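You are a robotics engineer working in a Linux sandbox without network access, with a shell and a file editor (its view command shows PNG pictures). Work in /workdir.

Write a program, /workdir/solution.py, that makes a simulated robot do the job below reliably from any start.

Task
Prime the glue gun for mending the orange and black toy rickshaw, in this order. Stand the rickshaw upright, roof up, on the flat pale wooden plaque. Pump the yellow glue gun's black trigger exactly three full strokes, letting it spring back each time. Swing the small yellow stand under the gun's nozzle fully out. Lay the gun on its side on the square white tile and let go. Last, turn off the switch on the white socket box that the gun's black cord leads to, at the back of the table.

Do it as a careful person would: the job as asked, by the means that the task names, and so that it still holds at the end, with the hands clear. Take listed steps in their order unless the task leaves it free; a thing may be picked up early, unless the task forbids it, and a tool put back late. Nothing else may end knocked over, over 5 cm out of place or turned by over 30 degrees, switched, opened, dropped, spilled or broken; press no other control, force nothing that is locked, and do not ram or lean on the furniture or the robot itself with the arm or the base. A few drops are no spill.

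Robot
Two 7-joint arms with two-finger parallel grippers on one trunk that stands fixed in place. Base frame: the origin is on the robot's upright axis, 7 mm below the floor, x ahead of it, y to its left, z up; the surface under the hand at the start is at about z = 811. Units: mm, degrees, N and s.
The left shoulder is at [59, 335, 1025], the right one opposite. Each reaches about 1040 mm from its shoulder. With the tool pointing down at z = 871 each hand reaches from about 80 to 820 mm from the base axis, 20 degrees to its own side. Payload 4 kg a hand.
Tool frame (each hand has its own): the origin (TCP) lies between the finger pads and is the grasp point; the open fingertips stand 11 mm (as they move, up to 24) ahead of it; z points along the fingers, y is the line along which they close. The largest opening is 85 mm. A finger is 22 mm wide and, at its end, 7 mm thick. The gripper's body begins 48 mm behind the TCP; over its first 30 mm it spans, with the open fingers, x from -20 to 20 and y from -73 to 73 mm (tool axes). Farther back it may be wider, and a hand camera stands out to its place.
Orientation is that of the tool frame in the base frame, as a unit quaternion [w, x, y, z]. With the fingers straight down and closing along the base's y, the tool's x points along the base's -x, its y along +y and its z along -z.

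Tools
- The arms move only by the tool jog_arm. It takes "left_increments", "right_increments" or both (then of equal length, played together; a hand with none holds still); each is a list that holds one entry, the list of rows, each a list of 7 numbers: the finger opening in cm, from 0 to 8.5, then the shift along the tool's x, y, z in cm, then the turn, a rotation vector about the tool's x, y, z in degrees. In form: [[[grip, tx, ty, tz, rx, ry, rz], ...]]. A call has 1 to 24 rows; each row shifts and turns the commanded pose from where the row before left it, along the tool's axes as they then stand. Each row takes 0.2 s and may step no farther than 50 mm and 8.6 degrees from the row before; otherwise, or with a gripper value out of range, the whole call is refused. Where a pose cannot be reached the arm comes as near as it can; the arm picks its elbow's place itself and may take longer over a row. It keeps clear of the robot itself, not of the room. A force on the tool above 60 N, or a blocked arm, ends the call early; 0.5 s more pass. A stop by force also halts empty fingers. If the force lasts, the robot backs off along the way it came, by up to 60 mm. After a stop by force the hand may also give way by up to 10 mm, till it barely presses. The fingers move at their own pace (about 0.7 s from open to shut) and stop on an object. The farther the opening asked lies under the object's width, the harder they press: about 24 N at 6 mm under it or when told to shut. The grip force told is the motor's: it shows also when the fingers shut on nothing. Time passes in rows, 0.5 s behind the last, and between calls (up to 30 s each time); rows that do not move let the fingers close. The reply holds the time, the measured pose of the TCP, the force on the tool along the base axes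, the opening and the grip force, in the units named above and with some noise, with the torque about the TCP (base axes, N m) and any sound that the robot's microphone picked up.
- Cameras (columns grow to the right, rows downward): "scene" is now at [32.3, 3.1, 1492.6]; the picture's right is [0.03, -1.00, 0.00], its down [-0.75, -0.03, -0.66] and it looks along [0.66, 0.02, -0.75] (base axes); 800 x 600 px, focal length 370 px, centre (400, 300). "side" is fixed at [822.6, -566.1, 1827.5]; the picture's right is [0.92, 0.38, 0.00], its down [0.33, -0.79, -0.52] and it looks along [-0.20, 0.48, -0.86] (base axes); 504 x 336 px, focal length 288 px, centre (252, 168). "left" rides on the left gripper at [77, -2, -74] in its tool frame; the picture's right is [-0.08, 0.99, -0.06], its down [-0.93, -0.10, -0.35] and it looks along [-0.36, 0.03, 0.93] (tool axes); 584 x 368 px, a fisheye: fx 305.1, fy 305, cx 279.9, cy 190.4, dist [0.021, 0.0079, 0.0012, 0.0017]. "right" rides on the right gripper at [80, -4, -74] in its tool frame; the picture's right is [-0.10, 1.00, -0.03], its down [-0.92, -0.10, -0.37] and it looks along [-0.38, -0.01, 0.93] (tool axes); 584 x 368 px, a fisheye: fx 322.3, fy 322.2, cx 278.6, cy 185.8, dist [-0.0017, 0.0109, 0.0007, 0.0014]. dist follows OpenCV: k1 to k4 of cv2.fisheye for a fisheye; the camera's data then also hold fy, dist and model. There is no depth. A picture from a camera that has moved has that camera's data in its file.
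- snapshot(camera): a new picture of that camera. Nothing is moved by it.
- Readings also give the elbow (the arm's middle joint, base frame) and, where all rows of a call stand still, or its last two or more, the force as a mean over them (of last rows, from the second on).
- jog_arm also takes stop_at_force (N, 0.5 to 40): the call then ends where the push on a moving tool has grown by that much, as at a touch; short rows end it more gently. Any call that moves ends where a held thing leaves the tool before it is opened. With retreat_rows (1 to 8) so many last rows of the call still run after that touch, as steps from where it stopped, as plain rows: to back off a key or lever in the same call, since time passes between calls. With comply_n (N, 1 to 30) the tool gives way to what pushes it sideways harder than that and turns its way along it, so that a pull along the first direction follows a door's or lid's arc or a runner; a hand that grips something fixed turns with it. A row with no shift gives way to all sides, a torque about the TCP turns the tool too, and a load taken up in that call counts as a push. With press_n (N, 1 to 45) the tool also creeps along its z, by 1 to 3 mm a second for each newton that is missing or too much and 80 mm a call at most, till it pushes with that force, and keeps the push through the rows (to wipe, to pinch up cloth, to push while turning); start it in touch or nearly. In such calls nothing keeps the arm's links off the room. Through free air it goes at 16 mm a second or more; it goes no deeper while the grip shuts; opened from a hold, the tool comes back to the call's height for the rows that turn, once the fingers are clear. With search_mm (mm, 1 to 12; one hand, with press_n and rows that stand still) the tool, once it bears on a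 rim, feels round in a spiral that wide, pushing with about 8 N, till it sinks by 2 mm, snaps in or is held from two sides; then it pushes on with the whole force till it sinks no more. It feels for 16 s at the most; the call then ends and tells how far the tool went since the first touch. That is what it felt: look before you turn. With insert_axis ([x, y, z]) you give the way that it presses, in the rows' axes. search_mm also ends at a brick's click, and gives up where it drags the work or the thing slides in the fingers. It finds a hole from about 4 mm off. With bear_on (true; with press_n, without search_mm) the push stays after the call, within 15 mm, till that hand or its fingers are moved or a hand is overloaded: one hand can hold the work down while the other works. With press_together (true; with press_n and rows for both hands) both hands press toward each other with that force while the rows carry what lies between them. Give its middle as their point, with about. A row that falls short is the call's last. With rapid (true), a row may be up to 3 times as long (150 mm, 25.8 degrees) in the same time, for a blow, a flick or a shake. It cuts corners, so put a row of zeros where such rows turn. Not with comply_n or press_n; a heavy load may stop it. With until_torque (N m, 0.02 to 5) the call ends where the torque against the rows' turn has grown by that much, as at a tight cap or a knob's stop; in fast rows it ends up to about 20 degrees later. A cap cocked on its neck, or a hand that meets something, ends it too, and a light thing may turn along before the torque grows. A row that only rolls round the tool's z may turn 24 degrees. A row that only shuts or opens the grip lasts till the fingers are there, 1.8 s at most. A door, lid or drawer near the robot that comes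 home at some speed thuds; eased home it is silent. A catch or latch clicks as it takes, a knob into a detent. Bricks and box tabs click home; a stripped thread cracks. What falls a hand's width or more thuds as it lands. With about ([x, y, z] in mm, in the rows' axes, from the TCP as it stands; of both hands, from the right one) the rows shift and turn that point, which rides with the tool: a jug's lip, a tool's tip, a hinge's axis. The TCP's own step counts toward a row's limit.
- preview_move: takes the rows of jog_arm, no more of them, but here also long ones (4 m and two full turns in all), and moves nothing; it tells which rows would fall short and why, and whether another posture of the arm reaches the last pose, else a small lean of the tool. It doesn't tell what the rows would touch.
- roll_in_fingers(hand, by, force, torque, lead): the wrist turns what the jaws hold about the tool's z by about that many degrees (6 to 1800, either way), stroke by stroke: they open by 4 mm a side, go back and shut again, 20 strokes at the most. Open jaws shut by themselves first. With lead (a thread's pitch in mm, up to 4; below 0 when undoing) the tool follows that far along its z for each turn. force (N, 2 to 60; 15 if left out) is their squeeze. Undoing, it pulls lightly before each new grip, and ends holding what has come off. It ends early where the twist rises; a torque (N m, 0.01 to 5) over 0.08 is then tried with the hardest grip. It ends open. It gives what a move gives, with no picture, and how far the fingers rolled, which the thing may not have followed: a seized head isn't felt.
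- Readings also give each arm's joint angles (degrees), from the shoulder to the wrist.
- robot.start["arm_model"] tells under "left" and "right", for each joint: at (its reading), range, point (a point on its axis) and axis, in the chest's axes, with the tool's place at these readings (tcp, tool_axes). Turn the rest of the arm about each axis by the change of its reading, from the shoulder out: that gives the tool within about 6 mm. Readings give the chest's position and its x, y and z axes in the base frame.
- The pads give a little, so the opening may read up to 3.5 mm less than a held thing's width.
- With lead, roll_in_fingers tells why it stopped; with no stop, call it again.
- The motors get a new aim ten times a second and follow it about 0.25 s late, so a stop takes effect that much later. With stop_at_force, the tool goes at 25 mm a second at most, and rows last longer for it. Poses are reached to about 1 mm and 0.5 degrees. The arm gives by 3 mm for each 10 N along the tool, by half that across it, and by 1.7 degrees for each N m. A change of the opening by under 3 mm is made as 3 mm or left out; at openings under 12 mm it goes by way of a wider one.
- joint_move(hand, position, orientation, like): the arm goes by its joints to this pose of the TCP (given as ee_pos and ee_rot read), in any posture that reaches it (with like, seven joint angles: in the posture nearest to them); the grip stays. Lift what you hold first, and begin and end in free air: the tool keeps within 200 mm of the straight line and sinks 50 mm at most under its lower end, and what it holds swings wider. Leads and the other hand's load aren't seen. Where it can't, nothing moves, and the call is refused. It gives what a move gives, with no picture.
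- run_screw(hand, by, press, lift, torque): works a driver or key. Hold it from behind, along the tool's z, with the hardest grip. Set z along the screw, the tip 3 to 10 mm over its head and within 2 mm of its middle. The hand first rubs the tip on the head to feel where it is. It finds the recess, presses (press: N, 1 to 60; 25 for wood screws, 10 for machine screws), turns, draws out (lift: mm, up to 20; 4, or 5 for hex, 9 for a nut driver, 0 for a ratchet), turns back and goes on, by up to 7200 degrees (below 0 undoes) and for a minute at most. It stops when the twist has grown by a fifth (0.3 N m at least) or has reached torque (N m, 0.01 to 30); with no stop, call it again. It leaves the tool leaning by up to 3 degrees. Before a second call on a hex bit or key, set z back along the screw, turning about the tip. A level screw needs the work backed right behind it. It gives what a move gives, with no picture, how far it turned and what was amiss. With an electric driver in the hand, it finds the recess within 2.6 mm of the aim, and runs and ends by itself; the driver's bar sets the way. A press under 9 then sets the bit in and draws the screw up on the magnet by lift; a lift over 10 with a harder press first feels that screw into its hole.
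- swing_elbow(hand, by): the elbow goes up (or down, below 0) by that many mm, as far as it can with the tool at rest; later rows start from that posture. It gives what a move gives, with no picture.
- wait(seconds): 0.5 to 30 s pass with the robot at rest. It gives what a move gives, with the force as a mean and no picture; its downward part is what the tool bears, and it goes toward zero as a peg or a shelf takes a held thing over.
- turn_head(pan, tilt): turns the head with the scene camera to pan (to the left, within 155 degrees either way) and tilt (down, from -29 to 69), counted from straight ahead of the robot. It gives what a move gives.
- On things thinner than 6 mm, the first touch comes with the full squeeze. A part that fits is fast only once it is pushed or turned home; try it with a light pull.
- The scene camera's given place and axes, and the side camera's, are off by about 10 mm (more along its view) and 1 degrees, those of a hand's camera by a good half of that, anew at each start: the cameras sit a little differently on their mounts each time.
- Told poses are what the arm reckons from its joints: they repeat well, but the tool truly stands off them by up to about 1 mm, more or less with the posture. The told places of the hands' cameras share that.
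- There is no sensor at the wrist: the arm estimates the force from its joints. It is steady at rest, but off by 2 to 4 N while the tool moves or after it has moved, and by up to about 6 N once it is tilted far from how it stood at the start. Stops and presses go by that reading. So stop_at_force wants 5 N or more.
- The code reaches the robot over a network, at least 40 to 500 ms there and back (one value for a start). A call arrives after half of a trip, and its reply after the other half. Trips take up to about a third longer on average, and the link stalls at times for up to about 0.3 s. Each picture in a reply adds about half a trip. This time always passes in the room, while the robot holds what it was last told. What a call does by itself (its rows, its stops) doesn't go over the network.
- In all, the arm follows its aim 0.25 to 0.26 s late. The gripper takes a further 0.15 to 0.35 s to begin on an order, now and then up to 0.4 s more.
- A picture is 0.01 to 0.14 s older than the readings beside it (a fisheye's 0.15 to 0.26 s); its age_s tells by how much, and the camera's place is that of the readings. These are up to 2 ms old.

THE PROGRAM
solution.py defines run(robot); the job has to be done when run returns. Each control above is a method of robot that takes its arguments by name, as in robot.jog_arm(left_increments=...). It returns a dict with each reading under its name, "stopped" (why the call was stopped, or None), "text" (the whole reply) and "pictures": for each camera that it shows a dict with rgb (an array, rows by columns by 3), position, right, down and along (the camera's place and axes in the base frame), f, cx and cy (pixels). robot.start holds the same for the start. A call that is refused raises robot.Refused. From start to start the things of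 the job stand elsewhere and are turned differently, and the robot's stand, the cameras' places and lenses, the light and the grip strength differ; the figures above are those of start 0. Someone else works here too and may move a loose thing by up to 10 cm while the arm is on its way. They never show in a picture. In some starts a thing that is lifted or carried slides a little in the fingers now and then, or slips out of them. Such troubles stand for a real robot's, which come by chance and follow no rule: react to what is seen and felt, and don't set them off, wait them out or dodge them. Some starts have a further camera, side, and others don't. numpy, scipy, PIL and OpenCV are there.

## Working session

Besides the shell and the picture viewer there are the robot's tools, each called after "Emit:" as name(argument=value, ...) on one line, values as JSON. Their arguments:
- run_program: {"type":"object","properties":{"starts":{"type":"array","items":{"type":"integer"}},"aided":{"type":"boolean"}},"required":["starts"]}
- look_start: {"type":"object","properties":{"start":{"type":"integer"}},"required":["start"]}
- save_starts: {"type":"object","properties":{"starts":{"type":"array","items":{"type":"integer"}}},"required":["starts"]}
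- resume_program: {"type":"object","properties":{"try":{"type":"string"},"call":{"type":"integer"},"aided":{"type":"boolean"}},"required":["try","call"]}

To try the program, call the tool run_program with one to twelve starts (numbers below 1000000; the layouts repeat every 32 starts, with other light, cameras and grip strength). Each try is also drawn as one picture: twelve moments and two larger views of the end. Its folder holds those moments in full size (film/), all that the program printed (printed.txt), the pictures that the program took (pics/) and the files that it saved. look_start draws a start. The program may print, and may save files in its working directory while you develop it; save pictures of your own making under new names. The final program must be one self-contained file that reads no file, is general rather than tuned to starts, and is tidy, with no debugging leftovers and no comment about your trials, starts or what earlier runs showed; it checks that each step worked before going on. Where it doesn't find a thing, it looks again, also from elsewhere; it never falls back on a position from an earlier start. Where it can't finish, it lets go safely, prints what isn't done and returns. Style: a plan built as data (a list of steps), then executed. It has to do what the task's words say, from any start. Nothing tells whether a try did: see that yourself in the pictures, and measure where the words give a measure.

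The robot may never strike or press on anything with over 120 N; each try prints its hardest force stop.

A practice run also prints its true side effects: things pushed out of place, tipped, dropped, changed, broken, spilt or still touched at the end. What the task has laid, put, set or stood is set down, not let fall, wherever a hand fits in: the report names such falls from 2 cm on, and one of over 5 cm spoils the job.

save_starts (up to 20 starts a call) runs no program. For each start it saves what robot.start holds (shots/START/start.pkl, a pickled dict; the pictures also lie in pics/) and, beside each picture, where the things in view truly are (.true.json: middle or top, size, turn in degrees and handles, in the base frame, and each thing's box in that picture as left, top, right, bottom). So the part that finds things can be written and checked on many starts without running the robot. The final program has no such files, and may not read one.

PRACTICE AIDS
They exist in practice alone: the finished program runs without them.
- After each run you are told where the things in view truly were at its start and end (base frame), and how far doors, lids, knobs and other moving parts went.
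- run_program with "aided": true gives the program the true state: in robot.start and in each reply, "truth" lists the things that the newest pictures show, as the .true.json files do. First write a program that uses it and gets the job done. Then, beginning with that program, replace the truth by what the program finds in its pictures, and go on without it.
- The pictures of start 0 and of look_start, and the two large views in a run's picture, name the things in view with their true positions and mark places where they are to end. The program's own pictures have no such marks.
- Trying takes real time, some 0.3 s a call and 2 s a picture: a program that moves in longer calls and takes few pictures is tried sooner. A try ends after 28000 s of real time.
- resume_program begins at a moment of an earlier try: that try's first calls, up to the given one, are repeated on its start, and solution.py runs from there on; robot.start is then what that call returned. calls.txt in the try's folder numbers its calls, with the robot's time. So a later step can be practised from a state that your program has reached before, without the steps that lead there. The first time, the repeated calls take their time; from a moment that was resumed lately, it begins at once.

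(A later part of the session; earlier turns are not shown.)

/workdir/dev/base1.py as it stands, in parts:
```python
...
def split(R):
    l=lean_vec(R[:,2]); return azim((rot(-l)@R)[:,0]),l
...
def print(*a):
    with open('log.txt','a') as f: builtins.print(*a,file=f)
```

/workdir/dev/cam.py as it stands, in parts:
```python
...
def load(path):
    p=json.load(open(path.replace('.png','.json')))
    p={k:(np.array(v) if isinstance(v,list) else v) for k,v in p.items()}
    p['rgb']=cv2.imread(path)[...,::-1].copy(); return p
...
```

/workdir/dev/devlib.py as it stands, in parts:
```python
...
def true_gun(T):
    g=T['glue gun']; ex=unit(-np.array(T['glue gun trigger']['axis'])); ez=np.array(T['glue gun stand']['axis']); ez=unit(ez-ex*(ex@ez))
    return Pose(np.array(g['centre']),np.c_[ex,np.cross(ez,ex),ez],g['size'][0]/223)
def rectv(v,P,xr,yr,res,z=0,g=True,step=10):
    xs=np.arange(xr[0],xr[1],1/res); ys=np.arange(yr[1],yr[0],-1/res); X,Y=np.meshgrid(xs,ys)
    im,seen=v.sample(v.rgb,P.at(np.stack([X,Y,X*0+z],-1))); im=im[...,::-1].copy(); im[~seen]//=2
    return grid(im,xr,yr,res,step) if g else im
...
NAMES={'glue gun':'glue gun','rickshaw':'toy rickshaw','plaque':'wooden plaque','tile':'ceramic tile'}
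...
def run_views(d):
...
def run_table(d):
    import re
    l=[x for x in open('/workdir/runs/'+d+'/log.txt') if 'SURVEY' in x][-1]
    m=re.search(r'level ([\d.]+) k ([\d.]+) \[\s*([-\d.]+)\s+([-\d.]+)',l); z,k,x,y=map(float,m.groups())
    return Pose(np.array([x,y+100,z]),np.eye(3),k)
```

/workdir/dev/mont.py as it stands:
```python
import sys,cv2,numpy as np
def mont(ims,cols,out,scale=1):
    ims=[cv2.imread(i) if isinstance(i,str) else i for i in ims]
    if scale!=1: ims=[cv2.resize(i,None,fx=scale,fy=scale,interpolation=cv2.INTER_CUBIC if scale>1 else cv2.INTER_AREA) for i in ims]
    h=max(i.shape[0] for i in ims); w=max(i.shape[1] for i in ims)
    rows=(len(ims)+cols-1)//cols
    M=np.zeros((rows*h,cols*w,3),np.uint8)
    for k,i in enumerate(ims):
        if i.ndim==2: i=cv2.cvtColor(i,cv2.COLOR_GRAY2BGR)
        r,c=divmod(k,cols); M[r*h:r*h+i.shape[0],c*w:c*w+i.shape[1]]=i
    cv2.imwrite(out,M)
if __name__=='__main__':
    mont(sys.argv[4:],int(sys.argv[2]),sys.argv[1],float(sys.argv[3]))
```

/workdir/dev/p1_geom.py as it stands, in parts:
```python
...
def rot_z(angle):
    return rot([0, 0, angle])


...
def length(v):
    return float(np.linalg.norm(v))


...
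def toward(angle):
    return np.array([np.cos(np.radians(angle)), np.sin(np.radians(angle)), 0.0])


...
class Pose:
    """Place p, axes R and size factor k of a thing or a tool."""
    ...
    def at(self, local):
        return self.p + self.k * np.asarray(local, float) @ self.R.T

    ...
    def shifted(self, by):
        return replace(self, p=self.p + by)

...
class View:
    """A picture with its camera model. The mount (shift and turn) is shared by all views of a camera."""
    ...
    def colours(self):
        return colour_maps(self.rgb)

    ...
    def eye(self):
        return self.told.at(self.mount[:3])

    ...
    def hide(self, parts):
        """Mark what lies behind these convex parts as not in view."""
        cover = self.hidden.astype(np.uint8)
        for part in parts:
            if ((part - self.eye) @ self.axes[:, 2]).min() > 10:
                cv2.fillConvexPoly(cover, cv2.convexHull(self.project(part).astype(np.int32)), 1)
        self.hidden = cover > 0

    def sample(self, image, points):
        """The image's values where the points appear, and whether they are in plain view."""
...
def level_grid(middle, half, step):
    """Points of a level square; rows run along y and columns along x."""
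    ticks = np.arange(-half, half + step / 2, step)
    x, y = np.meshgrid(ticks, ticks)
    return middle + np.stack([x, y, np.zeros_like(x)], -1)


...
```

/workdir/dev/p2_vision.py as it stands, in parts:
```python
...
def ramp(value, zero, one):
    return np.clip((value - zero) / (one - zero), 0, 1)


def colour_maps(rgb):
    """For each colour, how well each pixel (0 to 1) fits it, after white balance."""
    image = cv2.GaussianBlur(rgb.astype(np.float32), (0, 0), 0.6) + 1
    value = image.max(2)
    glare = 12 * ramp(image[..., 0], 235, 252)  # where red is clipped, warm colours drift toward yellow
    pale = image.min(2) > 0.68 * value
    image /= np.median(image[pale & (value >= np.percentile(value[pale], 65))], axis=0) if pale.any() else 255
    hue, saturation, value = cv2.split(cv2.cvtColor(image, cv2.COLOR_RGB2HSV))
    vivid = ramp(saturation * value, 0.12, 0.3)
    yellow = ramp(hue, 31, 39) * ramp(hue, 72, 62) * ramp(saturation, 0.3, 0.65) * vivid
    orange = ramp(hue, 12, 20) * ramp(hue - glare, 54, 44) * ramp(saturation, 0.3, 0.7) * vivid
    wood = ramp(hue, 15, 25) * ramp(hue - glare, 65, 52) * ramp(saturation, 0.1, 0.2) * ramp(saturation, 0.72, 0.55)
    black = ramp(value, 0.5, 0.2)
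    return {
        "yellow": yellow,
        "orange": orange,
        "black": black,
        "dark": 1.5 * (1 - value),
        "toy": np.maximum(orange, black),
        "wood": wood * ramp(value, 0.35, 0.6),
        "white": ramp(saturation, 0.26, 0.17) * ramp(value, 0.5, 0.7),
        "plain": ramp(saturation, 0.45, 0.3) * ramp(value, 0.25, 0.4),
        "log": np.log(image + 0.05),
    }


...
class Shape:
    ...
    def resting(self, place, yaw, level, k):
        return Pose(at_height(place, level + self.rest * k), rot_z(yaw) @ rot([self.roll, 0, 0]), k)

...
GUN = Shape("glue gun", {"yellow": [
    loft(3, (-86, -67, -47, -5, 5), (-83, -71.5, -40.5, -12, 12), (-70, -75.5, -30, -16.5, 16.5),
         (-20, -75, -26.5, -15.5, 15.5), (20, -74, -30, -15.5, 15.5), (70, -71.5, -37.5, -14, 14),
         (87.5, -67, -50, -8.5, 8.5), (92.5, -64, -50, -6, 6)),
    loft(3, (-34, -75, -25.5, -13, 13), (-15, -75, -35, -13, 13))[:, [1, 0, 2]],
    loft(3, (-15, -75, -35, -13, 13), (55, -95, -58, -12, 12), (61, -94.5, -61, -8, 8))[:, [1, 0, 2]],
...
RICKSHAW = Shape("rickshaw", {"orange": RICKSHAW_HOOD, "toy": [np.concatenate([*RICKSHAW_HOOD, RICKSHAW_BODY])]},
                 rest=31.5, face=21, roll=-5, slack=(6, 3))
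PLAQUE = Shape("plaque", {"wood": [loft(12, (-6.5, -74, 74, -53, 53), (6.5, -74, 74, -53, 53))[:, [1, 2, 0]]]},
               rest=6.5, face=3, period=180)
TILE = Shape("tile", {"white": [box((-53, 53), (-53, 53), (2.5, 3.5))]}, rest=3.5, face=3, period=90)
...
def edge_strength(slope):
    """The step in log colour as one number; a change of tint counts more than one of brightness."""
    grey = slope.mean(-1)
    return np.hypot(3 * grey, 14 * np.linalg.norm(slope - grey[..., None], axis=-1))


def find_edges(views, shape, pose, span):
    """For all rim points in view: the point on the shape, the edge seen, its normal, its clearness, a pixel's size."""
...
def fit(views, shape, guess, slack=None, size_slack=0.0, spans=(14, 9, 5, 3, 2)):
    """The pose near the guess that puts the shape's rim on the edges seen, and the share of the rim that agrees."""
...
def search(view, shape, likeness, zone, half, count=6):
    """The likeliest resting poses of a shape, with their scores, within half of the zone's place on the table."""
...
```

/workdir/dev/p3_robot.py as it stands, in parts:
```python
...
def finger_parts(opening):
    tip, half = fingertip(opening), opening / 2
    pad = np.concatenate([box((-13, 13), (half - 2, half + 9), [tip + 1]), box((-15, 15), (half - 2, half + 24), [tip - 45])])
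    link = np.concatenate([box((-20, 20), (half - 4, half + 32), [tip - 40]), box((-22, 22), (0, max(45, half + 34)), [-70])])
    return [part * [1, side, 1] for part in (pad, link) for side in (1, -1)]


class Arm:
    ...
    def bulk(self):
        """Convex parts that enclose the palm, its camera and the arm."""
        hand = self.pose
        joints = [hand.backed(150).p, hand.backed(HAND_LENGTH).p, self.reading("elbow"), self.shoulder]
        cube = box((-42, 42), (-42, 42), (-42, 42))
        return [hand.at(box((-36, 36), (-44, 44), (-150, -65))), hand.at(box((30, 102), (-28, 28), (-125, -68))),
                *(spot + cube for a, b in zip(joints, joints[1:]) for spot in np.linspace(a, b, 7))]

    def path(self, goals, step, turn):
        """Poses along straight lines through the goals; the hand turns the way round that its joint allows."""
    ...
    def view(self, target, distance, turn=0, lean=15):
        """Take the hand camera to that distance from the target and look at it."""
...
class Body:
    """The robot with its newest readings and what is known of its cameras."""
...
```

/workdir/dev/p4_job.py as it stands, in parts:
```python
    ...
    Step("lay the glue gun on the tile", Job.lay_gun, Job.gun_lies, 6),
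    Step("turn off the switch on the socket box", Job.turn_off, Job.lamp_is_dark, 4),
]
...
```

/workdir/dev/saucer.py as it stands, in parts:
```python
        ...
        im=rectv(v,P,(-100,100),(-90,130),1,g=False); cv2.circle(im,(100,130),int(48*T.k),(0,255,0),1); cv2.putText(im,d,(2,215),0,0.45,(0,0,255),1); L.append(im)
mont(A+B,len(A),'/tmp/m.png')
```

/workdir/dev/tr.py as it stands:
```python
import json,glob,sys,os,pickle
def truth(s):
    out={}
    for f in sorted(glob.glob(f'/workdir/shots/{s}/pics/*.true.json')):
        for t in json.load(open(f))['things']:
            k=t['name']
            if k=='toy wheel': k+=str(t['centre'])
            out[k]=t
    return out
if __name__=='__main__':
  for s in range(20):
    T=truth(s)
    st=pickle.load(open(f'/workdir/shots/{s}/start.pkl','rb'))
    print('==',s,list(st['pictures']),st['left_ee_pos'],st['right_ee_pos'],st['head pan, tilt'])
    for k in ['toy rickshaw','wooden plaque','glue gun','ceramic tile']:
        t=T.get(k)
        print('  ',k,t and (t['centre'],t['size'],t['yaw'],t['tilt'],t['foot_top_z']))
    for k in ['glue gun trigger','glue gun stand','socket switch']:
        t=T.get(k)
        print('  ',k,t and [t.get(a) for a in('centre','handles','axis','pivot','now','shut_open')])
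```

```bash
cd /workdir && cat >> dev/devlib.py <<'E'
def shot(s):
    """Start view of a saved start, the truth, and the table zone."""
    from tr import truth
    st=pickle.load(open(f'/workdir/shots/{s}/start.pkl','rb')); T=truth(s)
    class R: start=st
    body=Body(R); v=View('scene',st['pictures']['scene'],np.zeros(6))
    for arm in body.arms: v.hide([arm.pose.at(part) for part in finger_parts(arm.width)]+arm.bulk())
    g=T['glue gun']; k=g['size'][0]/223
    t=T.get('ceramic tile'); z=t['centre'][2]-3.5*k
    return v,T,Pose(np.array([g['centre'][0],g['centre'][1]+100,z]),np.eye(3),k)
E
cat > /tmp/t1.py <<'E'
exec(open('/workdir/dev/devlib.py').read())
def rate(views,shape,zone,half):
    likeness = {TILE: tile_likeness}.get(shape, colour_likeness)
    out=[]
    for score,guess in search(views[0],shape,likeness,zone,half):
        pose,ag=fit(views,shape,guess); out.append((score*ag**2,score,ag,pose))
    return out
cases=[(f's{s}',)+shot(s) for s in range(22)]
from tr import truth
for d in ['009_start0','009_start2']+[f'013_start{s}' for s in (1,3,4,5,6,7)]:
    V=run_views(d); S=[v for v in V if v.camera=='scene']; cases.append((d,S[1],truth(int(d.split('start')[1])),run_table(d)))
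for n,v,T,zone in cases:
    c=np.array(T['wooden plaque']['centre']); r=rate([v],PLAQUE,zone,750)
    good=[x for x in r if length((x[3].p-c)[:2])<45]; bad=[x for x in r if length((x[3].p-c)[:2])>=45]
    g=max(good,key=lambda x:x[0],default=(0,0,0,None)); b=max(bad,key=lambda x:x[0],default=(0,0,0,None))
    print(n,'true %.2f (%.2f %.2f)'%g[:3],'false %.2f'%b[0],b[3] and b[3].p[:2].round())
E
sed -i 's|    wood = ramp(hue, 15, 25) \* ramp(hue - glare, 65, 52) \* ramp(saturation, 0.1, 0.2) \* ramp(saturation, 0.72, 0.55)|    wood = ramp(hue, 15, 25) * ramp(hue - glare, 65, 52) * ramp(saturation * value, 0.1, 0.22) * ramp(saturation, 0.72, 0.55)|; s|"wood": wood \* ramp(value, 0.35, 0.6)|"wood": wood * ramp(value, 0.45, 0.75)|' dev/p2_vision.py && time python3 /tmp/t1.py
```

```text
s0 true 0.88 (0.88 1.00) false 0.04 [635. 448.]
s1 true 0.82 (0.82 1.00) false 0.20 [-129. -124.]
s2 true 0.92 (0.92 1.00) false 0.13 [648. 989.]
s3 true 0.87 (0.87 1.00) false 0.07 [594. 944.]
s4 true 0.91 (0.91 1.00) false 0.27 [648. 857.]
s5 true 0.92 (0.92 1.00) false 0.07 [ 779. -673.]
s6 true 0.89 (0.89 1.00) false 0.12 [ 484. 1089.]
s7 true 0.92 (0.92 1.00) false 0.26 [592. 852.]
s8 true 0.85 (0.85 1.00) false 0.12 [ 563. -603.]
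s9 true 0.00 (0.00 0.00) false 0.10 [ 793. -501.]
s10 true 0.00 (0.00 0.00) false 0.14 [862.  31.]
s11 true 0.90 (0.90 1.00) false 0.43 [436. 912.]
s12 true 0.91 (0.91 1.00) false 0.35 [-131. -129.]
s13 true 0.51 (0.58 0.94) false 0.15 [ 463. 1059.]
s14 true 0.87 (0.87 1.00) false 0.11 [542. 882.]
s15 true 0.90 (0.90 1.00) false 0.48 [547. 893.]
s16 true 0.87 (0.87 1.00) false 0.13 [ 738. -519.]
s17 true 0.88 (0.91 0.99) false 0.10 [ 746. -561.]
s18 true 0.81 (0.81 1.00) false 0.16 [ 671. 1039.]
s19 true 0.90 (0.90 1.00) false 0.18 [ 634. 1086.]
s20 true 0.78 (0.78 1.00) false 0.09 [-114.  475.]
s21 true 0.44 (0.44 1.00) false 0.17 [ 775. -486.]
009_start0 true 0.89 (0.89 1.00) false 0.27 [395. 963.]
009_start2 true 0.93 (0.93 1.00) false 0.39 [659. 984.]
013_start1 true 0.83 (0.83 1.00) false 0.25 [ 893. -509.]
013_start3 true 0.92 (0.92 1.00) false 0.19 [559. 926.]
013_start4 true 0.91 (0.91 1.00) false 0.16 [620. 853.]
013_start5 true 0.93 (0.93 1.00) false 0.09 [1117. -605.]
013_start6 true 0.89 (0.89 1.00) false 0.01 [1043. -563.]
013_start7 true 0.91 (0.91 1.00) false 0.09 [ 659. -650.]
real	0m42.848s
user	0m42.143s
sys	0m1.852s
```

```bash
cd /workdir && python3 - <<'E'
exec(open('/workdir/dev/devlib.py').read())
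ims=[]
for s in (9,10,13,21,11,15):
    v,T,z=shot(s); im=v.rgb[150:480,0:450,::-1].copy(); cv2.putText(im,str(s),(5,20),0,0.7,(0,0,255),2); ims.append(im)
mont(ims,3,'/tmp/m.png')
E
```

```text
(no output)
```

View /tmp/m.png

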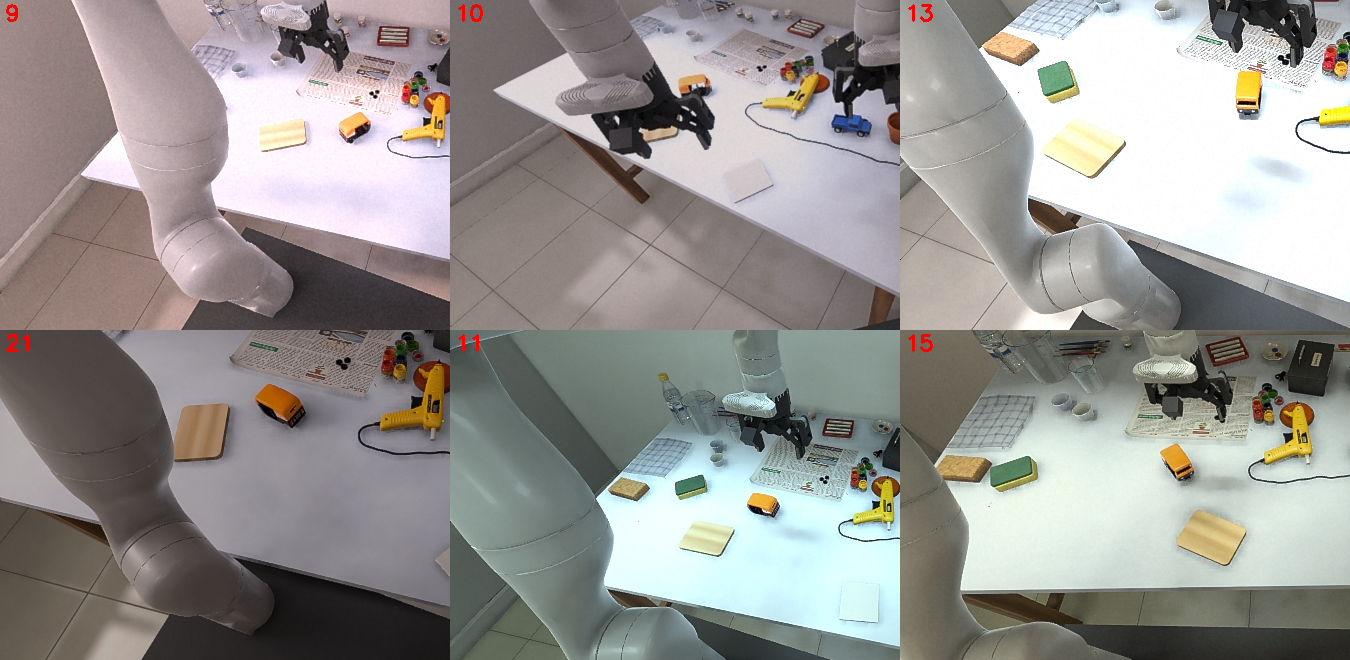

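```bash
cd /workdir && cat > /tmp/t2.py <<'E'
exec(open('/workdir/dev/devlib.py').read())
for s in (9,13,21,11,15,12):
    v,T,z=shot(s); t=T['wooden plaque']; P=Pose(np.array(t['centre']),rot_z(t['yaw']),z.k)
    g=P.at(level_grid(np.zeros(3),35,5))
    im=np.exp(v.colours['log'])-0.05; hsv=cv2.cvtColor(im.astype(np.float32),cv2.COLOR_RGB2HSV)
    val,seen=v.sample(hsv,g); w=v.sample(v.colours['wood'],g)[0]
    print(s,np.percentile(val.reshape(-1,3),[10,50,90],axis=0).T.round(2).tolist(),seen.mean().round(2),w.mean().round(2),v.sample(v.rgb,g)[0].reshape(-1,3).mean(0))
    for score,guess in search(v,PLAQUE,colour_likeness,z,750)[:3]:
        pose,ag=fit([v],PLAQUE,guess); print('    ',pose.p,round(score,2),round(ag,2))
E
python3 /tmp/t2.py
```

```text
9 [[61.11, 75.49, 92.34], [0.16, 0.2, 0.24], [1.22, 1.29, 1.35]] 1.0 0.38 [253.5 239.9 199.5]
     [ 881.  -660.   716.7] 0.41 0.38
     [ 935.  -506.5  716.7] 0.37 0.3
     [ 793.4 -500.9  716.7] 0.36 0.53
13 [[44.71, 49.08, 51.54], [0.18, 0.27, 0.32], [1.05, 1.05, 1.06]] 0.88 0.94 [254.4 249.1 195.2]
     [284.  644.2 826. ] 0.58 0.94
     [ 463.2 1059.   826. ] 0.35 0.64
     [ 998.2 -643.3  826.2] 0.29 0.56
21 [[33.07, 33.63, 34.44], [0.34, 0.37, 0.43], [1.13, 1.2, 1.26]] 0.51 0.99 [154.9 121.4  90.6]
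     [ 775.4 -486.2  809.1] 0.44 0.61
     [347.3 614.9 809. ] 0.44 1.0
     [ 821.4 -481.4  809.1] 0.4 0.49
11 [[37.32, 39.63, 42.17], [0.22, 0.26, 0.3], [1.42, 1.48, 1.55]] 1.0 1.0 [222.9 229.8 184.1]
     [357.1 547.  720.5] 0.9 1.0
     [436.1 911.6 720.7] 0.59 0.85
     [435.4 916.7 720.5] 0.44 0.86
15 [[37.45, 38.01, 38.93], [0.33, 0.38, 0.42], [1.18, 1.24, 1.32]] 1.0 0.99 [206.4 183.6 123.9]
     [374.5 206.9 730.8] 0.9 1.0
     [547.  893.4 730.8] 0.57 0.91
     [546.7 899.3 730.6] 0.39 0.91
12 [[36.36, 37.55, 39.19], [0.29, 0.33, 0.35], [1.09, 1.13, 1.22]] 1.0 1.0 [193.8 182.3 147.5]
     [334.1 209.8 713.5] 0.91 1.0
     [527.1 880.1 713.5] 0.66 0.42
     [-131.2 -129.2  713.6] 0.55 0.8
```

```bash
cd /workdir && python3 - <<'E'
import re
p='dev/p2_vision.py'; s=open(p).read()
old=s[s.index('    value = image.max(2)\n'):s.index('    hue, saturation, value = cv2.split')]
new='''    value = image.max(2)
    clipped = ramp(image, 238, 252)
    glare = 12 * clipped[..., 0]  # where red is clipped, warm colours drift toward yellow
    pale = image.min(2) > 0.68 * value
    image /= np.median(image[pale & (value >= np.percentile(value[pale], 65))], axis=0) if pale.any() else 255
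    image += clipped * (image.max(2, keepdims=True) - image)
'''
s=s.replace(old,new); open(p,'w').write(s)
E
python3 /tmp/t2.py | head -8
cat > /tmp/t3.py <<'E'
exec(open('/workdir/dev/devlib.py').read())
from tr import truth
def rate(views,shape,zone,half):
    likeness = {TILE: tile_likeness}.get(shape, colour_likeness)
    out=[]
    for score,guess in search(views[0],shape,likeness,zone,half):
        pose,ag=fit(views,shape,guess); out.append((score*ag**2,score,ag,pose))
    return out
cases=[(f's{s}',)+shot(s) for s in (9,13,11,10,21)]
for d in ['013_start1','013_start5']:
    V=run_views(d); S=[v for v in V if v.camera=='scene']; cases.append((d,S[1],truth(int(d.split('start')[1])),run_table(d)))
for n,v,T,zone in cases:
  o=n
  for shape in (PLAQUE,TILE,GUN,RICKSHAW):
    c=np.array(T[NAMES[shape.name]]['centre']); r=rate([v],shape,zone,750)
    good=[x for x in r if length((x[3].p-c)[:2])<45]; bad=[x for x in r if length((x[3].p-c)[:2])>=45]
    g=max(good,key=lambda x:x[0],default=(0,0,0,None)); b=max(bad,key=lambda x:x[0],default=(0,0,0,None))
    o+=' | '+shape.name+' %.2f (%.2f %.2f)'%g[:3]+' f %.2f'%b[0]
  print(o)
E
python3 /tmp/t3.py
```

```text
9 [[59.91, 60.0, 60.01], [0.16, 0.2, 0.24], [1.22, 1.29, 1.35]] 1.0 0.97 [253.5 239.9 199.5]
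     [429.7 530.  716.4] 0.84 0.91
     [ 881.  -660.   716.7] 0.41 0.38
     [ 935.  -506.5  716.7] 0.37 0.3
13 [[48.17, 59.53, 60.0], [0.18, 0.27, 0.32], [1.05, 1.05, 1.06]] 0.88 0.94 [254.4 249.1 195.2]
     [283.2 644.2 826. ] 0.58 0.92
     [ 463.2 1059.   826. ] 0.35 0.64
     [ 998.2 -643.3  826.2] 0.29 0.56
s9 | plaque 0.69 (0.84 0.91) f 0.10 | tile 0.94 (0.94 1.00) f 0.27 | glue gun 0.62 (0.65 0.97) f 0.09 | rickshaw 0.32 (0.53 0.78) f 0.43
s13 | plaque 0.49 (0.58 0.92) f 0.15 | tile 0.72 (0.79 0.96) f 0.15 | glue gun 0.65 (0.72 0.95) f 0.10 | rickshaw 0.76 (0.84 0.95) f 0.38
s11 | plaque 0.87 (0.87 1.00) f 0.43 | tile 0.45 (0.59 0.87) f 0.21 | glue gun 0.69 (0.73 0.97) f 0.10 | rickshaw 0.76 (0.84 0.95) f 0.27
s10 | plaque 0.00 (0.00 0.00) f 0.14 | tile 0.25 (0.46 0.74) f 0.30 | glue gun 0.50 (0.54 0.96) f 0.21 | rickshaw 0.16 (0.31 0.72) f 0.28
s21 | plaque 0.44 (0.44 1.00) f 0.17 | tile 0.97 (0.97 1.00) f 0.28 | glue gun 0.63 (0.69 0.96) f 0.10 | rickshaw 0.75 (0.75 1.00) f 0.31
013_start1 | plaque 0.83 (0.83 1.00) f 0.25 | tile 0.97 (0.97 1.00) f 0.31 | glue gun 0.66 (0.70 0.97) f 0.11 | rickshaw 0.78 (0.81 0.98) f 0.20
013_start5 | plaque 0.93 (0.93 1.00) f 0.09 | tile 0.88 (0.88 1.00) f 0.35 | glue gun 0.66 (0.71 0.96) f 0.09 | rickshaw 0.71 (0.78 0.96) f 0.29
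```

```bash
cd /workdir && grep -n -A60 '===== lay' runs/013_start5/log.txt | grep -v ' mv ' | cut -c1-140 | head -60; python3 - <<'E'
exec(open('/workdir/dev/devlib.py').read())
V=run_views('013_start5')
l=[x for x in open('/workdir/runs/013_start5/log.txt') if '=====' in x]
t0=float([x for x in l if 'lay' in x][0].split()[0]); t1=float([x for x in l if 'turn off' in x][0].split()[0])
W=[v for v in V if t0<v.t<=t1]
ims=[]
for v in W:
    t=v.truth['ceramic tile']; P=Pose(np.array(t['centre']),rot_z(-90)); im=rectv(v,P,(-110,110),(-110,110),1.3,z=3,g=False); cv2.putText(im,f'{v.camera} {v.t}',(3,15),0,0.5,(0,0,255),1); ims.append(im)
mont(ims,5,'/tmp/m.png')
E
```

```text
170: 208.2 ===== lay the glue gun on the tile
172- 213.1   view 41 left
173- 213.1   view 42 scene
174- 213.1 FOLLOW glue gun 0.95 [542.1  -9.  768.7] yaw -83.8 tilt 2.4 ERR [-0.9  0.  -0.3] 0.2 2.4 k 0.996
175- 213.1 FOLLOW tile 1.0 [295.4 115.8 733.2] yaw 75.7 tilt 0.0 ERR [-0.6 -2.2 -0.8] -0.3
176- 218.0       TRUE glue gun [319.0, 105.0, 766.0] -85.0 2
178- 218.0   view 43 left
179- 218.0   view 44 scene
180- 218.0 FOLLOW glue gun 0.93 [317.9 104.6 767.3] yaw -85.1 tilt 0.8 ERR [-1.1  0.6  1.3] -0.1 1.0 k 0.996
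181- 218.0 FOLLOW tile 0.78 [291.5 103.1 733.4] yaw 78.3 tilt 0.0 ERR [ -4.5 -14.9  -0.6] 2.3
182- 220.4       TRUE glue gun [315.0, 91.0, 764.0] -85.0 1
184- 220.4   view 45 left
185- 220.4   view 46 scene
186- 220.4 FOLLOW glue gun 0.94 [313.8  90.9 765.5] yaw -85.1 tilt 0.2 ERR [-1.2 -0.1  1.5] -0.1 1.0 k 0.996
187- 220.4 FOLLOW tile 0.66 [287.   87.1 733.5] yaw 83.8 tilt 0.0 ERR [ -9.  -30.9  -0.5] 7.8
188- 220.4 locate tile left [0.05, 0.03, 0.01, 0.02]
189- 220.4 locate tile scene [0.05, 0.02, 0.01, 0.01, 0.02, 0.01]
190- 220.4   -> [287.   87.1 733.5] yaw 83.8 tilt 0.0 ERR [ -9.  -30.9  -0.5] 7.8
191- 224.4       TRUE glue gun [312.0, 76.0, 764.0] -85.0 1
193- 224.4   view 47 left
194- 224.4   view 48 scene
195- 224.4 FOLLOW glue gun 0.93 [310.7  76.  765.1] yaw -84.8 tilt 0.2 ERR [-0.3 -0.   1.1] 0.2 1.4 k 0.996
196- 224.4 FOLLOW tile 0.54 [285.5  75.9 733.6] yaw 76.9 tilt 0.0 ERR [-10.5 -42.1  -0.4] 0.9
197- 224.4 locate tile left [0.02, 0.02, 0.01, 0.02]
198- 224.4 locate tile scene [0.01, 0.03, 0.01, 0.04, 0.03, 0.02]
199- 224.4   -> None
200- 224.4 TROUBLE the tile is not in sight
201- 228.6       TRUE glue gun [312.0, 76.0, 756.0] -85.0 1
205: 232.3 ===== lay the glue gun on the tile
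207- 233.5   view 49 left
208- 233.5   view 50 scene
209- 233.5 FOLLOW glue gun 0.94 [311.8  76.1 754.3] yaw -83.8 tilt 2.9 ERR [-0.2  0.1  2.3] 0.2 0.7 k 0.996
211- 236.2   view 51 left
212- 236.2 FOLLOW glue gun 0.94 [311.4  76.5 753.3] yaw -83.9 tilt 3.3 ERR [-0.6  0.5  1.3] 0.1 1.0 k 0.996
215- 243.8       TRUE glue gun [312.0, 75.0, 774.0] -84.0 2
217- 243.8   view 52 left
218- 243.8   view 53 scene
219- 243.8 FOLLOW glue gun 0.95 [311.3  75.3 774. ] yaw -84.1 tilt 4.1 ERR [-0.7  0.3  1. ] -0.1 1.8 k 0.996
220- 243.8 FOLLOW tile 0.59 [285.2  76.8 733.6] yaw 76.0 tilt 0.0 ERR [-10.8 -41.2  -0.4] -0.0
221- 243.8 locate tile left [0.08, 0.06, 0.03]
222- 243.8 locate tile scene [0.01, 0.07, 0.05, 0.01, 0.02, 0.06]
223- 243.8   -> [285.2  76.8 733.6] yaw 76.0 tilt 0.0 ERR [-10.8 -41.2  -0.4] -0.0
224- 247.7       TRUE glue gun [309.0, 65.0, 765.0] -85.0 2
226- 247.7   view 54 left
227- 247.7   view 55 scene
228- 247.7 FOLLOW glue gun 0.96 [308.4  65.  765.6] yaw -84.9 tilt 0.1 ERR [-0.6  0.   0.6] 0.1 1.8 k 0.996
229- 247.7 FOLLOW tile 0.52 [283.2  71.4 733.5] yaw 68.7 tilt 0.0 ERR [-12.8 -46.6  -0.5] -7.3
230- 247.7 locate tile left [0.01, 0.01, 0.01, 0.01, 0.01]
231- 247.7 locate tile scene [0.05, 0.02, 0.01, 0.05, 0.02, 0.04]
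232- 247.7   -> None
233- 247.7 TROUBLE the tile is not in sight
234- 252.0       TRUE glue gun [310.0, 65.0, 756.0] -85.0 2
236- 253.8       TRUE glue gun [313.0, 64.0, 749.0] -83.0 7
239: 255.9 ===== lay the glue gun on the tile
241- 257.6   view 56 left
242- 257.6   view 57 scene
243- 257.6 FOLLOW glue gun 0.94 [312.   64.9 749.5] yaw -82.9 tilt 9.2 ERR [-1.   0.9  0.5] 0.1 2.2 k 0.996
245- 260.3   view 58 left
246- 260.3 FOLLOW glue gun 0.95 [312.2  64.9 749.1] yaw -82.8 tilt 8.9 ERR [-0.8  0.9  0.1] 0.2 2.0 k 0.996
249- 267.7       TRUE glue gun [313.0, 65.0, 771.0] -83.0 7
```

View /tmp/m.png

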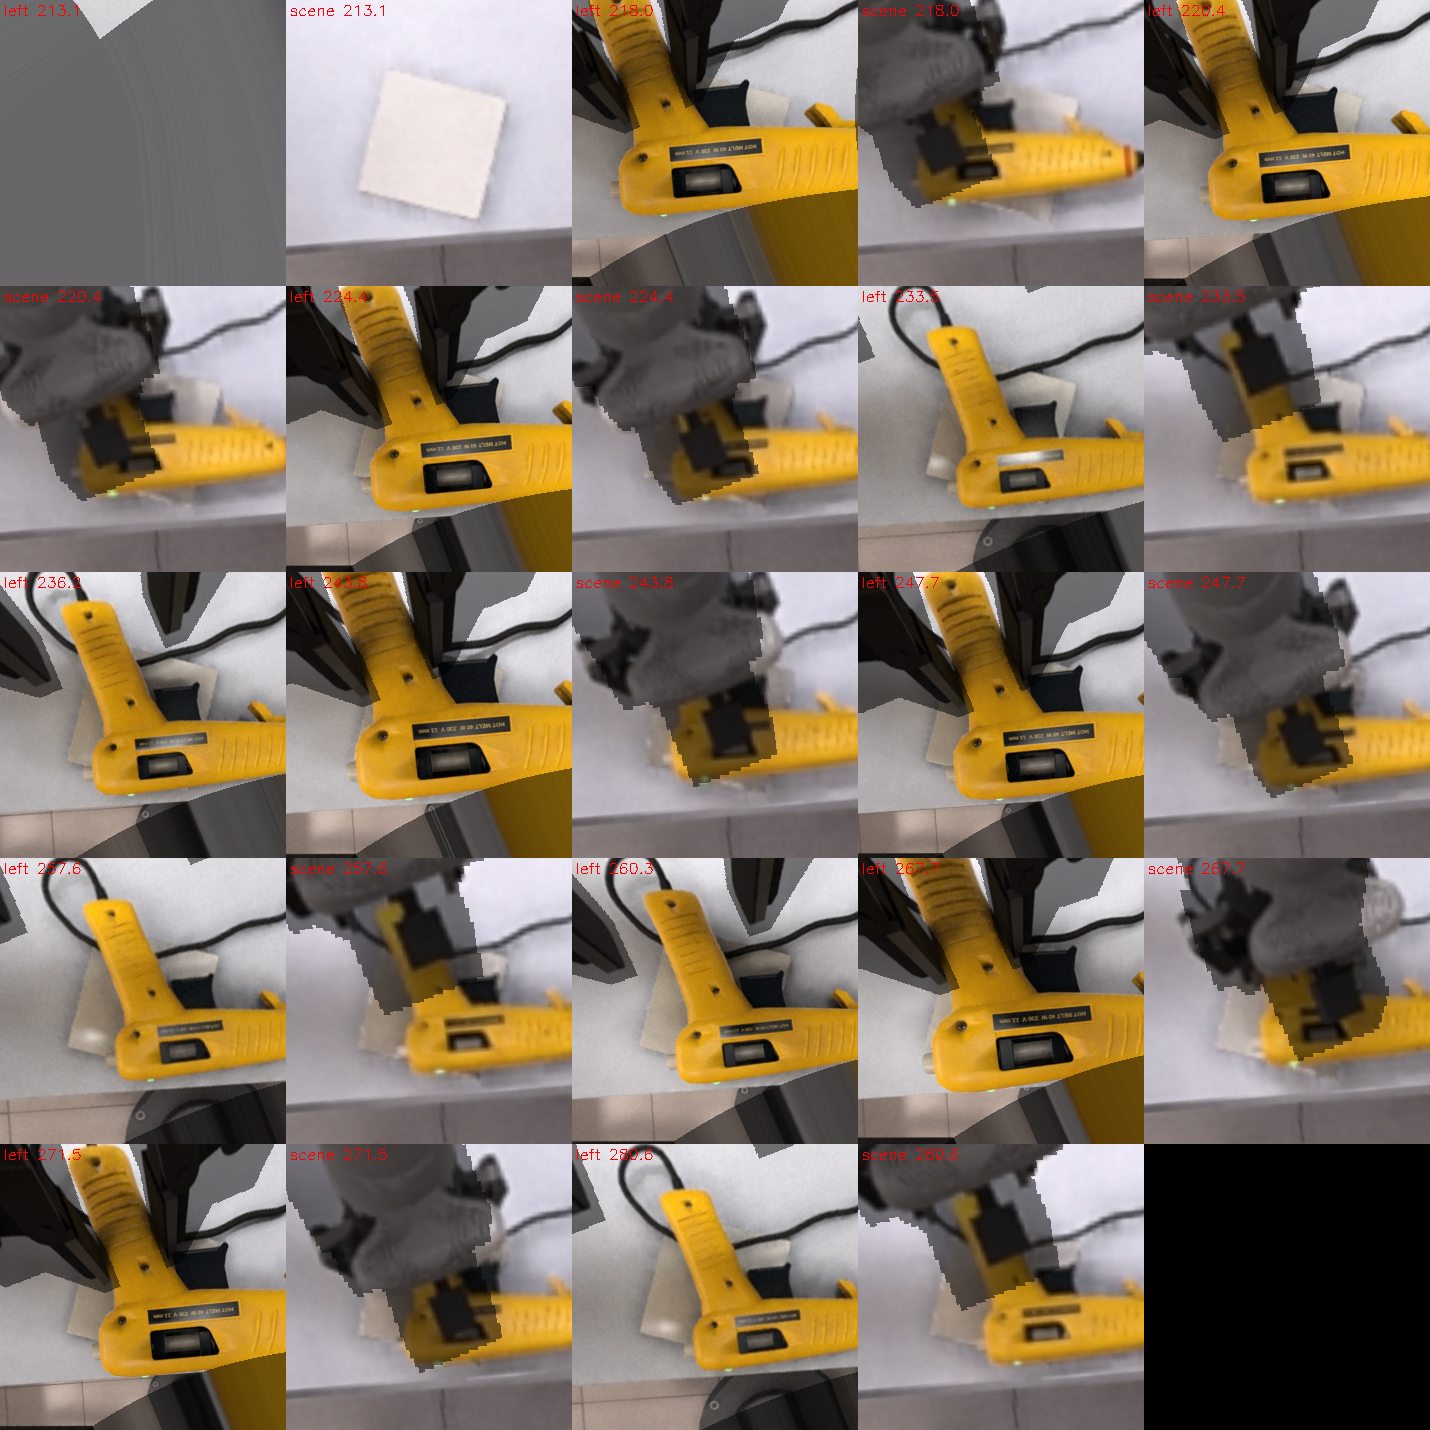

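```bash
cd /workdir && cat > /tmp/t4.py <<'E'
exec(open('/workdir/dev/devlib.py').read())
import pickle
if not os.path.exists('/tmp/tilecases.pkl'):
    C=[]
    for d in ['009_start0','009_start2']+[f'013_start{s}' for s in (3,4,5,6,7)]:
        V=run_views(d); T=run_table(d)
        l=[x for x in open(f'/workdir/runs/{d}/log.txt') if '=====' in x]
        t1=float([x for x in l if 'turn off' in x][0].split()[0])
        W=[v for v in V if v.t<=t1][-2:]
        C.append((d,[(v.camera,v.picture,v.mount,v.hidden) for v in W],W[-1].truth,(T.p,T.k)))
    pickle.dump(C,open('/tmp/tilecases.pkl','wb'))
C=pickle.load(open('/tmp/tilecases.pkl','rb'))
def edge_offsets(view, colour, points, normals, span):
    pixel = np.linalg.norm(points - view.eye, axis=1).mean() / view.focal[0]
    steps = np.arange(-span - 4 * pixel, span + 4 * pixel, pixel / 3)
    line = points[:, None] + normals[:, None] * steps[:, None]
    profile, seen = view.sample(view.colours["log" if colour == "white" else colour], line)
    drop = -ndimage.gaussian_filter1d(profile, 3, axis=1, order=1, mode='nearest') * 10
    if colour == "white":
        if MODE&1: seen &= view.sample(view.colours["plain"], line)[0] > 0.5
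        if MODE&2: drop = 1.3*(drop - np.median(drop,axis=1,keepdims=True))
        drop = np.minimum(edge_strength(drop), 1.5)
    seen = ndimage.minimum_filter1d(seen, 13 if colour!='white' or not MODE&4 else 19, axis=1)
    best = np.argmax(drop * seen / (1 + (steps / (span + pixel)) ** 2), axis=1)
    rows = np.arange(len(points))
    clear = ramp(drop[rows, best], 0.12, 0.4) * seen[rows, best] * (abs(steps[best]) < span + 3 * pixel)
    return steps[best], clear, seen[:, len(steps) // 2], pixel
rng=np.random.default_rng(0)
for MODE in (0,1,5,7):
  print('MODE',MODE)
  for d,vs,T,(zp,k) in C:
    W=[]
    for c,p,m,h in vs:
        v=View(c,p,m); v.hidden=h.copy(); W.append(v)
    g=fit(W,GUN,replace(true_gun(T),k=k))[0]
    for v in W: v.hide([g.at(part) for part in GUN.layers['yellow']])
    t=T['ceramic tile']; P=TILE.resting(np.array(t['centre']),t['yaw'],zp[2],k)
    o=d
    for U in (W,W[:1]):
        pose,ag=fit(U,TILE,P,spans=(9,5,3,2)); iv=find_edges(U,TILE,pose,2)[-1]
        o+=f' | true {ag:.2f} view {iv:.2f} err {length((pose.p-P.p)[:2]):4.1f} false'
        r=[]
        for i in range(10):
            Q=P.shifted(rng.uniform(25,90)*toward(36*i)); pose,ag=fit(U,TILE,Q,spans=(9,5,3,2))
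            if length((pose.p-P.p)[:2])>15: r.append(round(ag,2))
        o+=str(sorted(r)[-3:])
    print(o)
E
python3 /tmp/t4.py
```

```text
MODE 0
009_start0 | true 1.00 view 0.88 err  1.5 false[0.47, 0.55, 0.68] | true 1.00 view 0.57 err  1.5 false[0.4, 0.53, 0.63]
009_start2 | true 1.00 view 1.08 err  0.7 false[0.51, 0.52, 0.54] | true 0.99 view 0.56 err  0.6 false[0.36, 0.42, 0.51]
013_start3 | true 1.00 view 1.01 err  0.8 false[0.65, 0.68, 0.74] | true 1.00 view 0.62 err  0.8 false[0.69, 0.75, 0.85]
013_start4 | true 1.00 view 1.02 err  2.9 false[0.62, 0.63, 0.8] | true 1.00 view 0.59 err  2.9 false[0.42, 0.48, 0.68]
013_start5 | true 0.98 view 0.95 err  0.0 false[0.49, 0.57, 0.6] | true 0.98 view 0.59 err  0.1 false[0.6, 0.63, 0.78]
013_start6 | true 0.99 view 1.02 err  0.4 false[0.39, 0.43, 0.53] | true 0.99 view 0.53 err  0.4 false[0.42, 0.45, 0.49]
013_start7 | true 1.00 view 0.82 err  0.5 false[0.5, 0.53, 0.55] | true 1.00 view 0.49 err  0.5 false[0.27, 0.45, 0.47]
MODE 1
009_start0 | true 1.00 view 0.63 err  1.8 false[0.27, 0.34, 0.49] | true 1.00 view 0.39 err  1.9 false[0.33, 0.35, 0.55]
009_start2 | true 1.00 view 0.91 err  0.6 false[0.47, 0.53, 0.64] | true 1.00 view 0.45 err  0.5 false[0.33, 0.36, 0.37]
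013_start3 | true 1.00 view 0.27 err  0.9 false[0.44, 0.57, 0.63] | true 0.00 view 0.16 err  0.0 false[0.37, 0.4, 0.46]
013_start4 | true 1.00 view 0.95 err  2.8 false[0.5, 0.64, 0.8] | true 1.00 view 0.55 err  2.8 false[0.36, 0.4, 0.6]
013_start5 | true 0.99 view 0.76 err  0.2 false[0.39, 0.5, 0.53] | true 0.98 view 0.45 err  0.2 false[0.45, 0.53, 0.69]
013_start6 | true 0.99 view 0.86 err  0.4 false[0.27, 0.29, 0.36] | true 0.98 view 0.44 err  0.4 false[0.3, 0.35, 0.38]
013_start7 | true 1.00 view 0.60 err  0.5 false[0.46, 0.46, 0.54] | true 0.98 view 0.36 err  0.6 false[0.17, 0.36, 0.44]
MODE 5
009_start0 | true 1.00 view 0.61 err  1.9 false[0.22, 0.28, 0.44] | true 1.00 view 0.39 err  2.0 false[0.21, 0.48, 0.56]
009_start2 | true 1.00 view 0.88 err  0.5 false[0.4, 0.4, 0.42] | true 1.00 view 0.44 err  0.5 false[0.37, 0.37, 0.39]
013_start3 | true 0.00 view 0.24 err  0.0 false[0.58, 0.58, 0.59] | true 0.00 view 0.16 err  0.0 false[0.46, 0.46, 0.59]
013_start4 | true 1.00 view 0.85 err  1.6 false[0.36, 0.69, 0.74] | true 1.00 view 0.55 err  1.6 false[0.45, 0.64, 0.7]
013_start5 | true 1.00 view 0.74 err  0.3 false[0.51, 0.57, 0.58] | true 1.00 view 0.44 err  0.3 false[0.39, 0.4, 0.52]
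013_start6 | true 1.00 view 0.83 err  0.3 false[0.34, 0.37, 0.6] | true 1.00 view 0.43 err  0.3 false[0.24, 0.27, 0.29]
013_start7 | true 1.00 view 0.56 err  0.5 false[0.42, 0.43, 0.51] | true 1.00 view 0.35 err  0.6 false[0.11, 0.21, 0.31]
MODE 7
009_start0 | true 0.98 view 0.61 err  1.4 false[0.32, 0.38, 0.43] | true 1.00 view 0.38 err  1.5 false[0.25, 0.27, 0.39]
009_start2 | true 0.99 view 0.88 err  0.7 false[0.35, 0.41, 0.42] | true 1.00 view 0.44 err  0.6 false[0.26, 0.4, 0.4]
013_start3 | true 0.00 view 0.24 err  0.0 false[0.55, 0.57, 0.67] | true 0.00 view 0.16 err  0.0 false[0.52, 0.6, 0.8]
013_start4 | true 0.86 view 0.95 err  1.2 false[0.58, 0.65, 0.66] | true 0.79 view 0.55 err  1.2 false[0.49, 0.53, 0.64]
013_start5 | true 0.99 view 0.74 err  0.4 false[0.58, 0.62, 0.66] | true 0.98 view 0.44 err  0.4 false[0.39, 0.44, 0.48]
013_start6 | true 0.96 view 0.82 err  0.4 false[0.33, 0.41, 0.41] | true 0.97 view 0.43 err  0.4 false[0.29, 0.37, 0.46]
013_start7 | true 0.94 view 0.57 err  0.5 false[0.31, 0.31, 0.54] | true 0.96 view 0.35 err  0.5 false[0.27, 0.32, 0.35]
```

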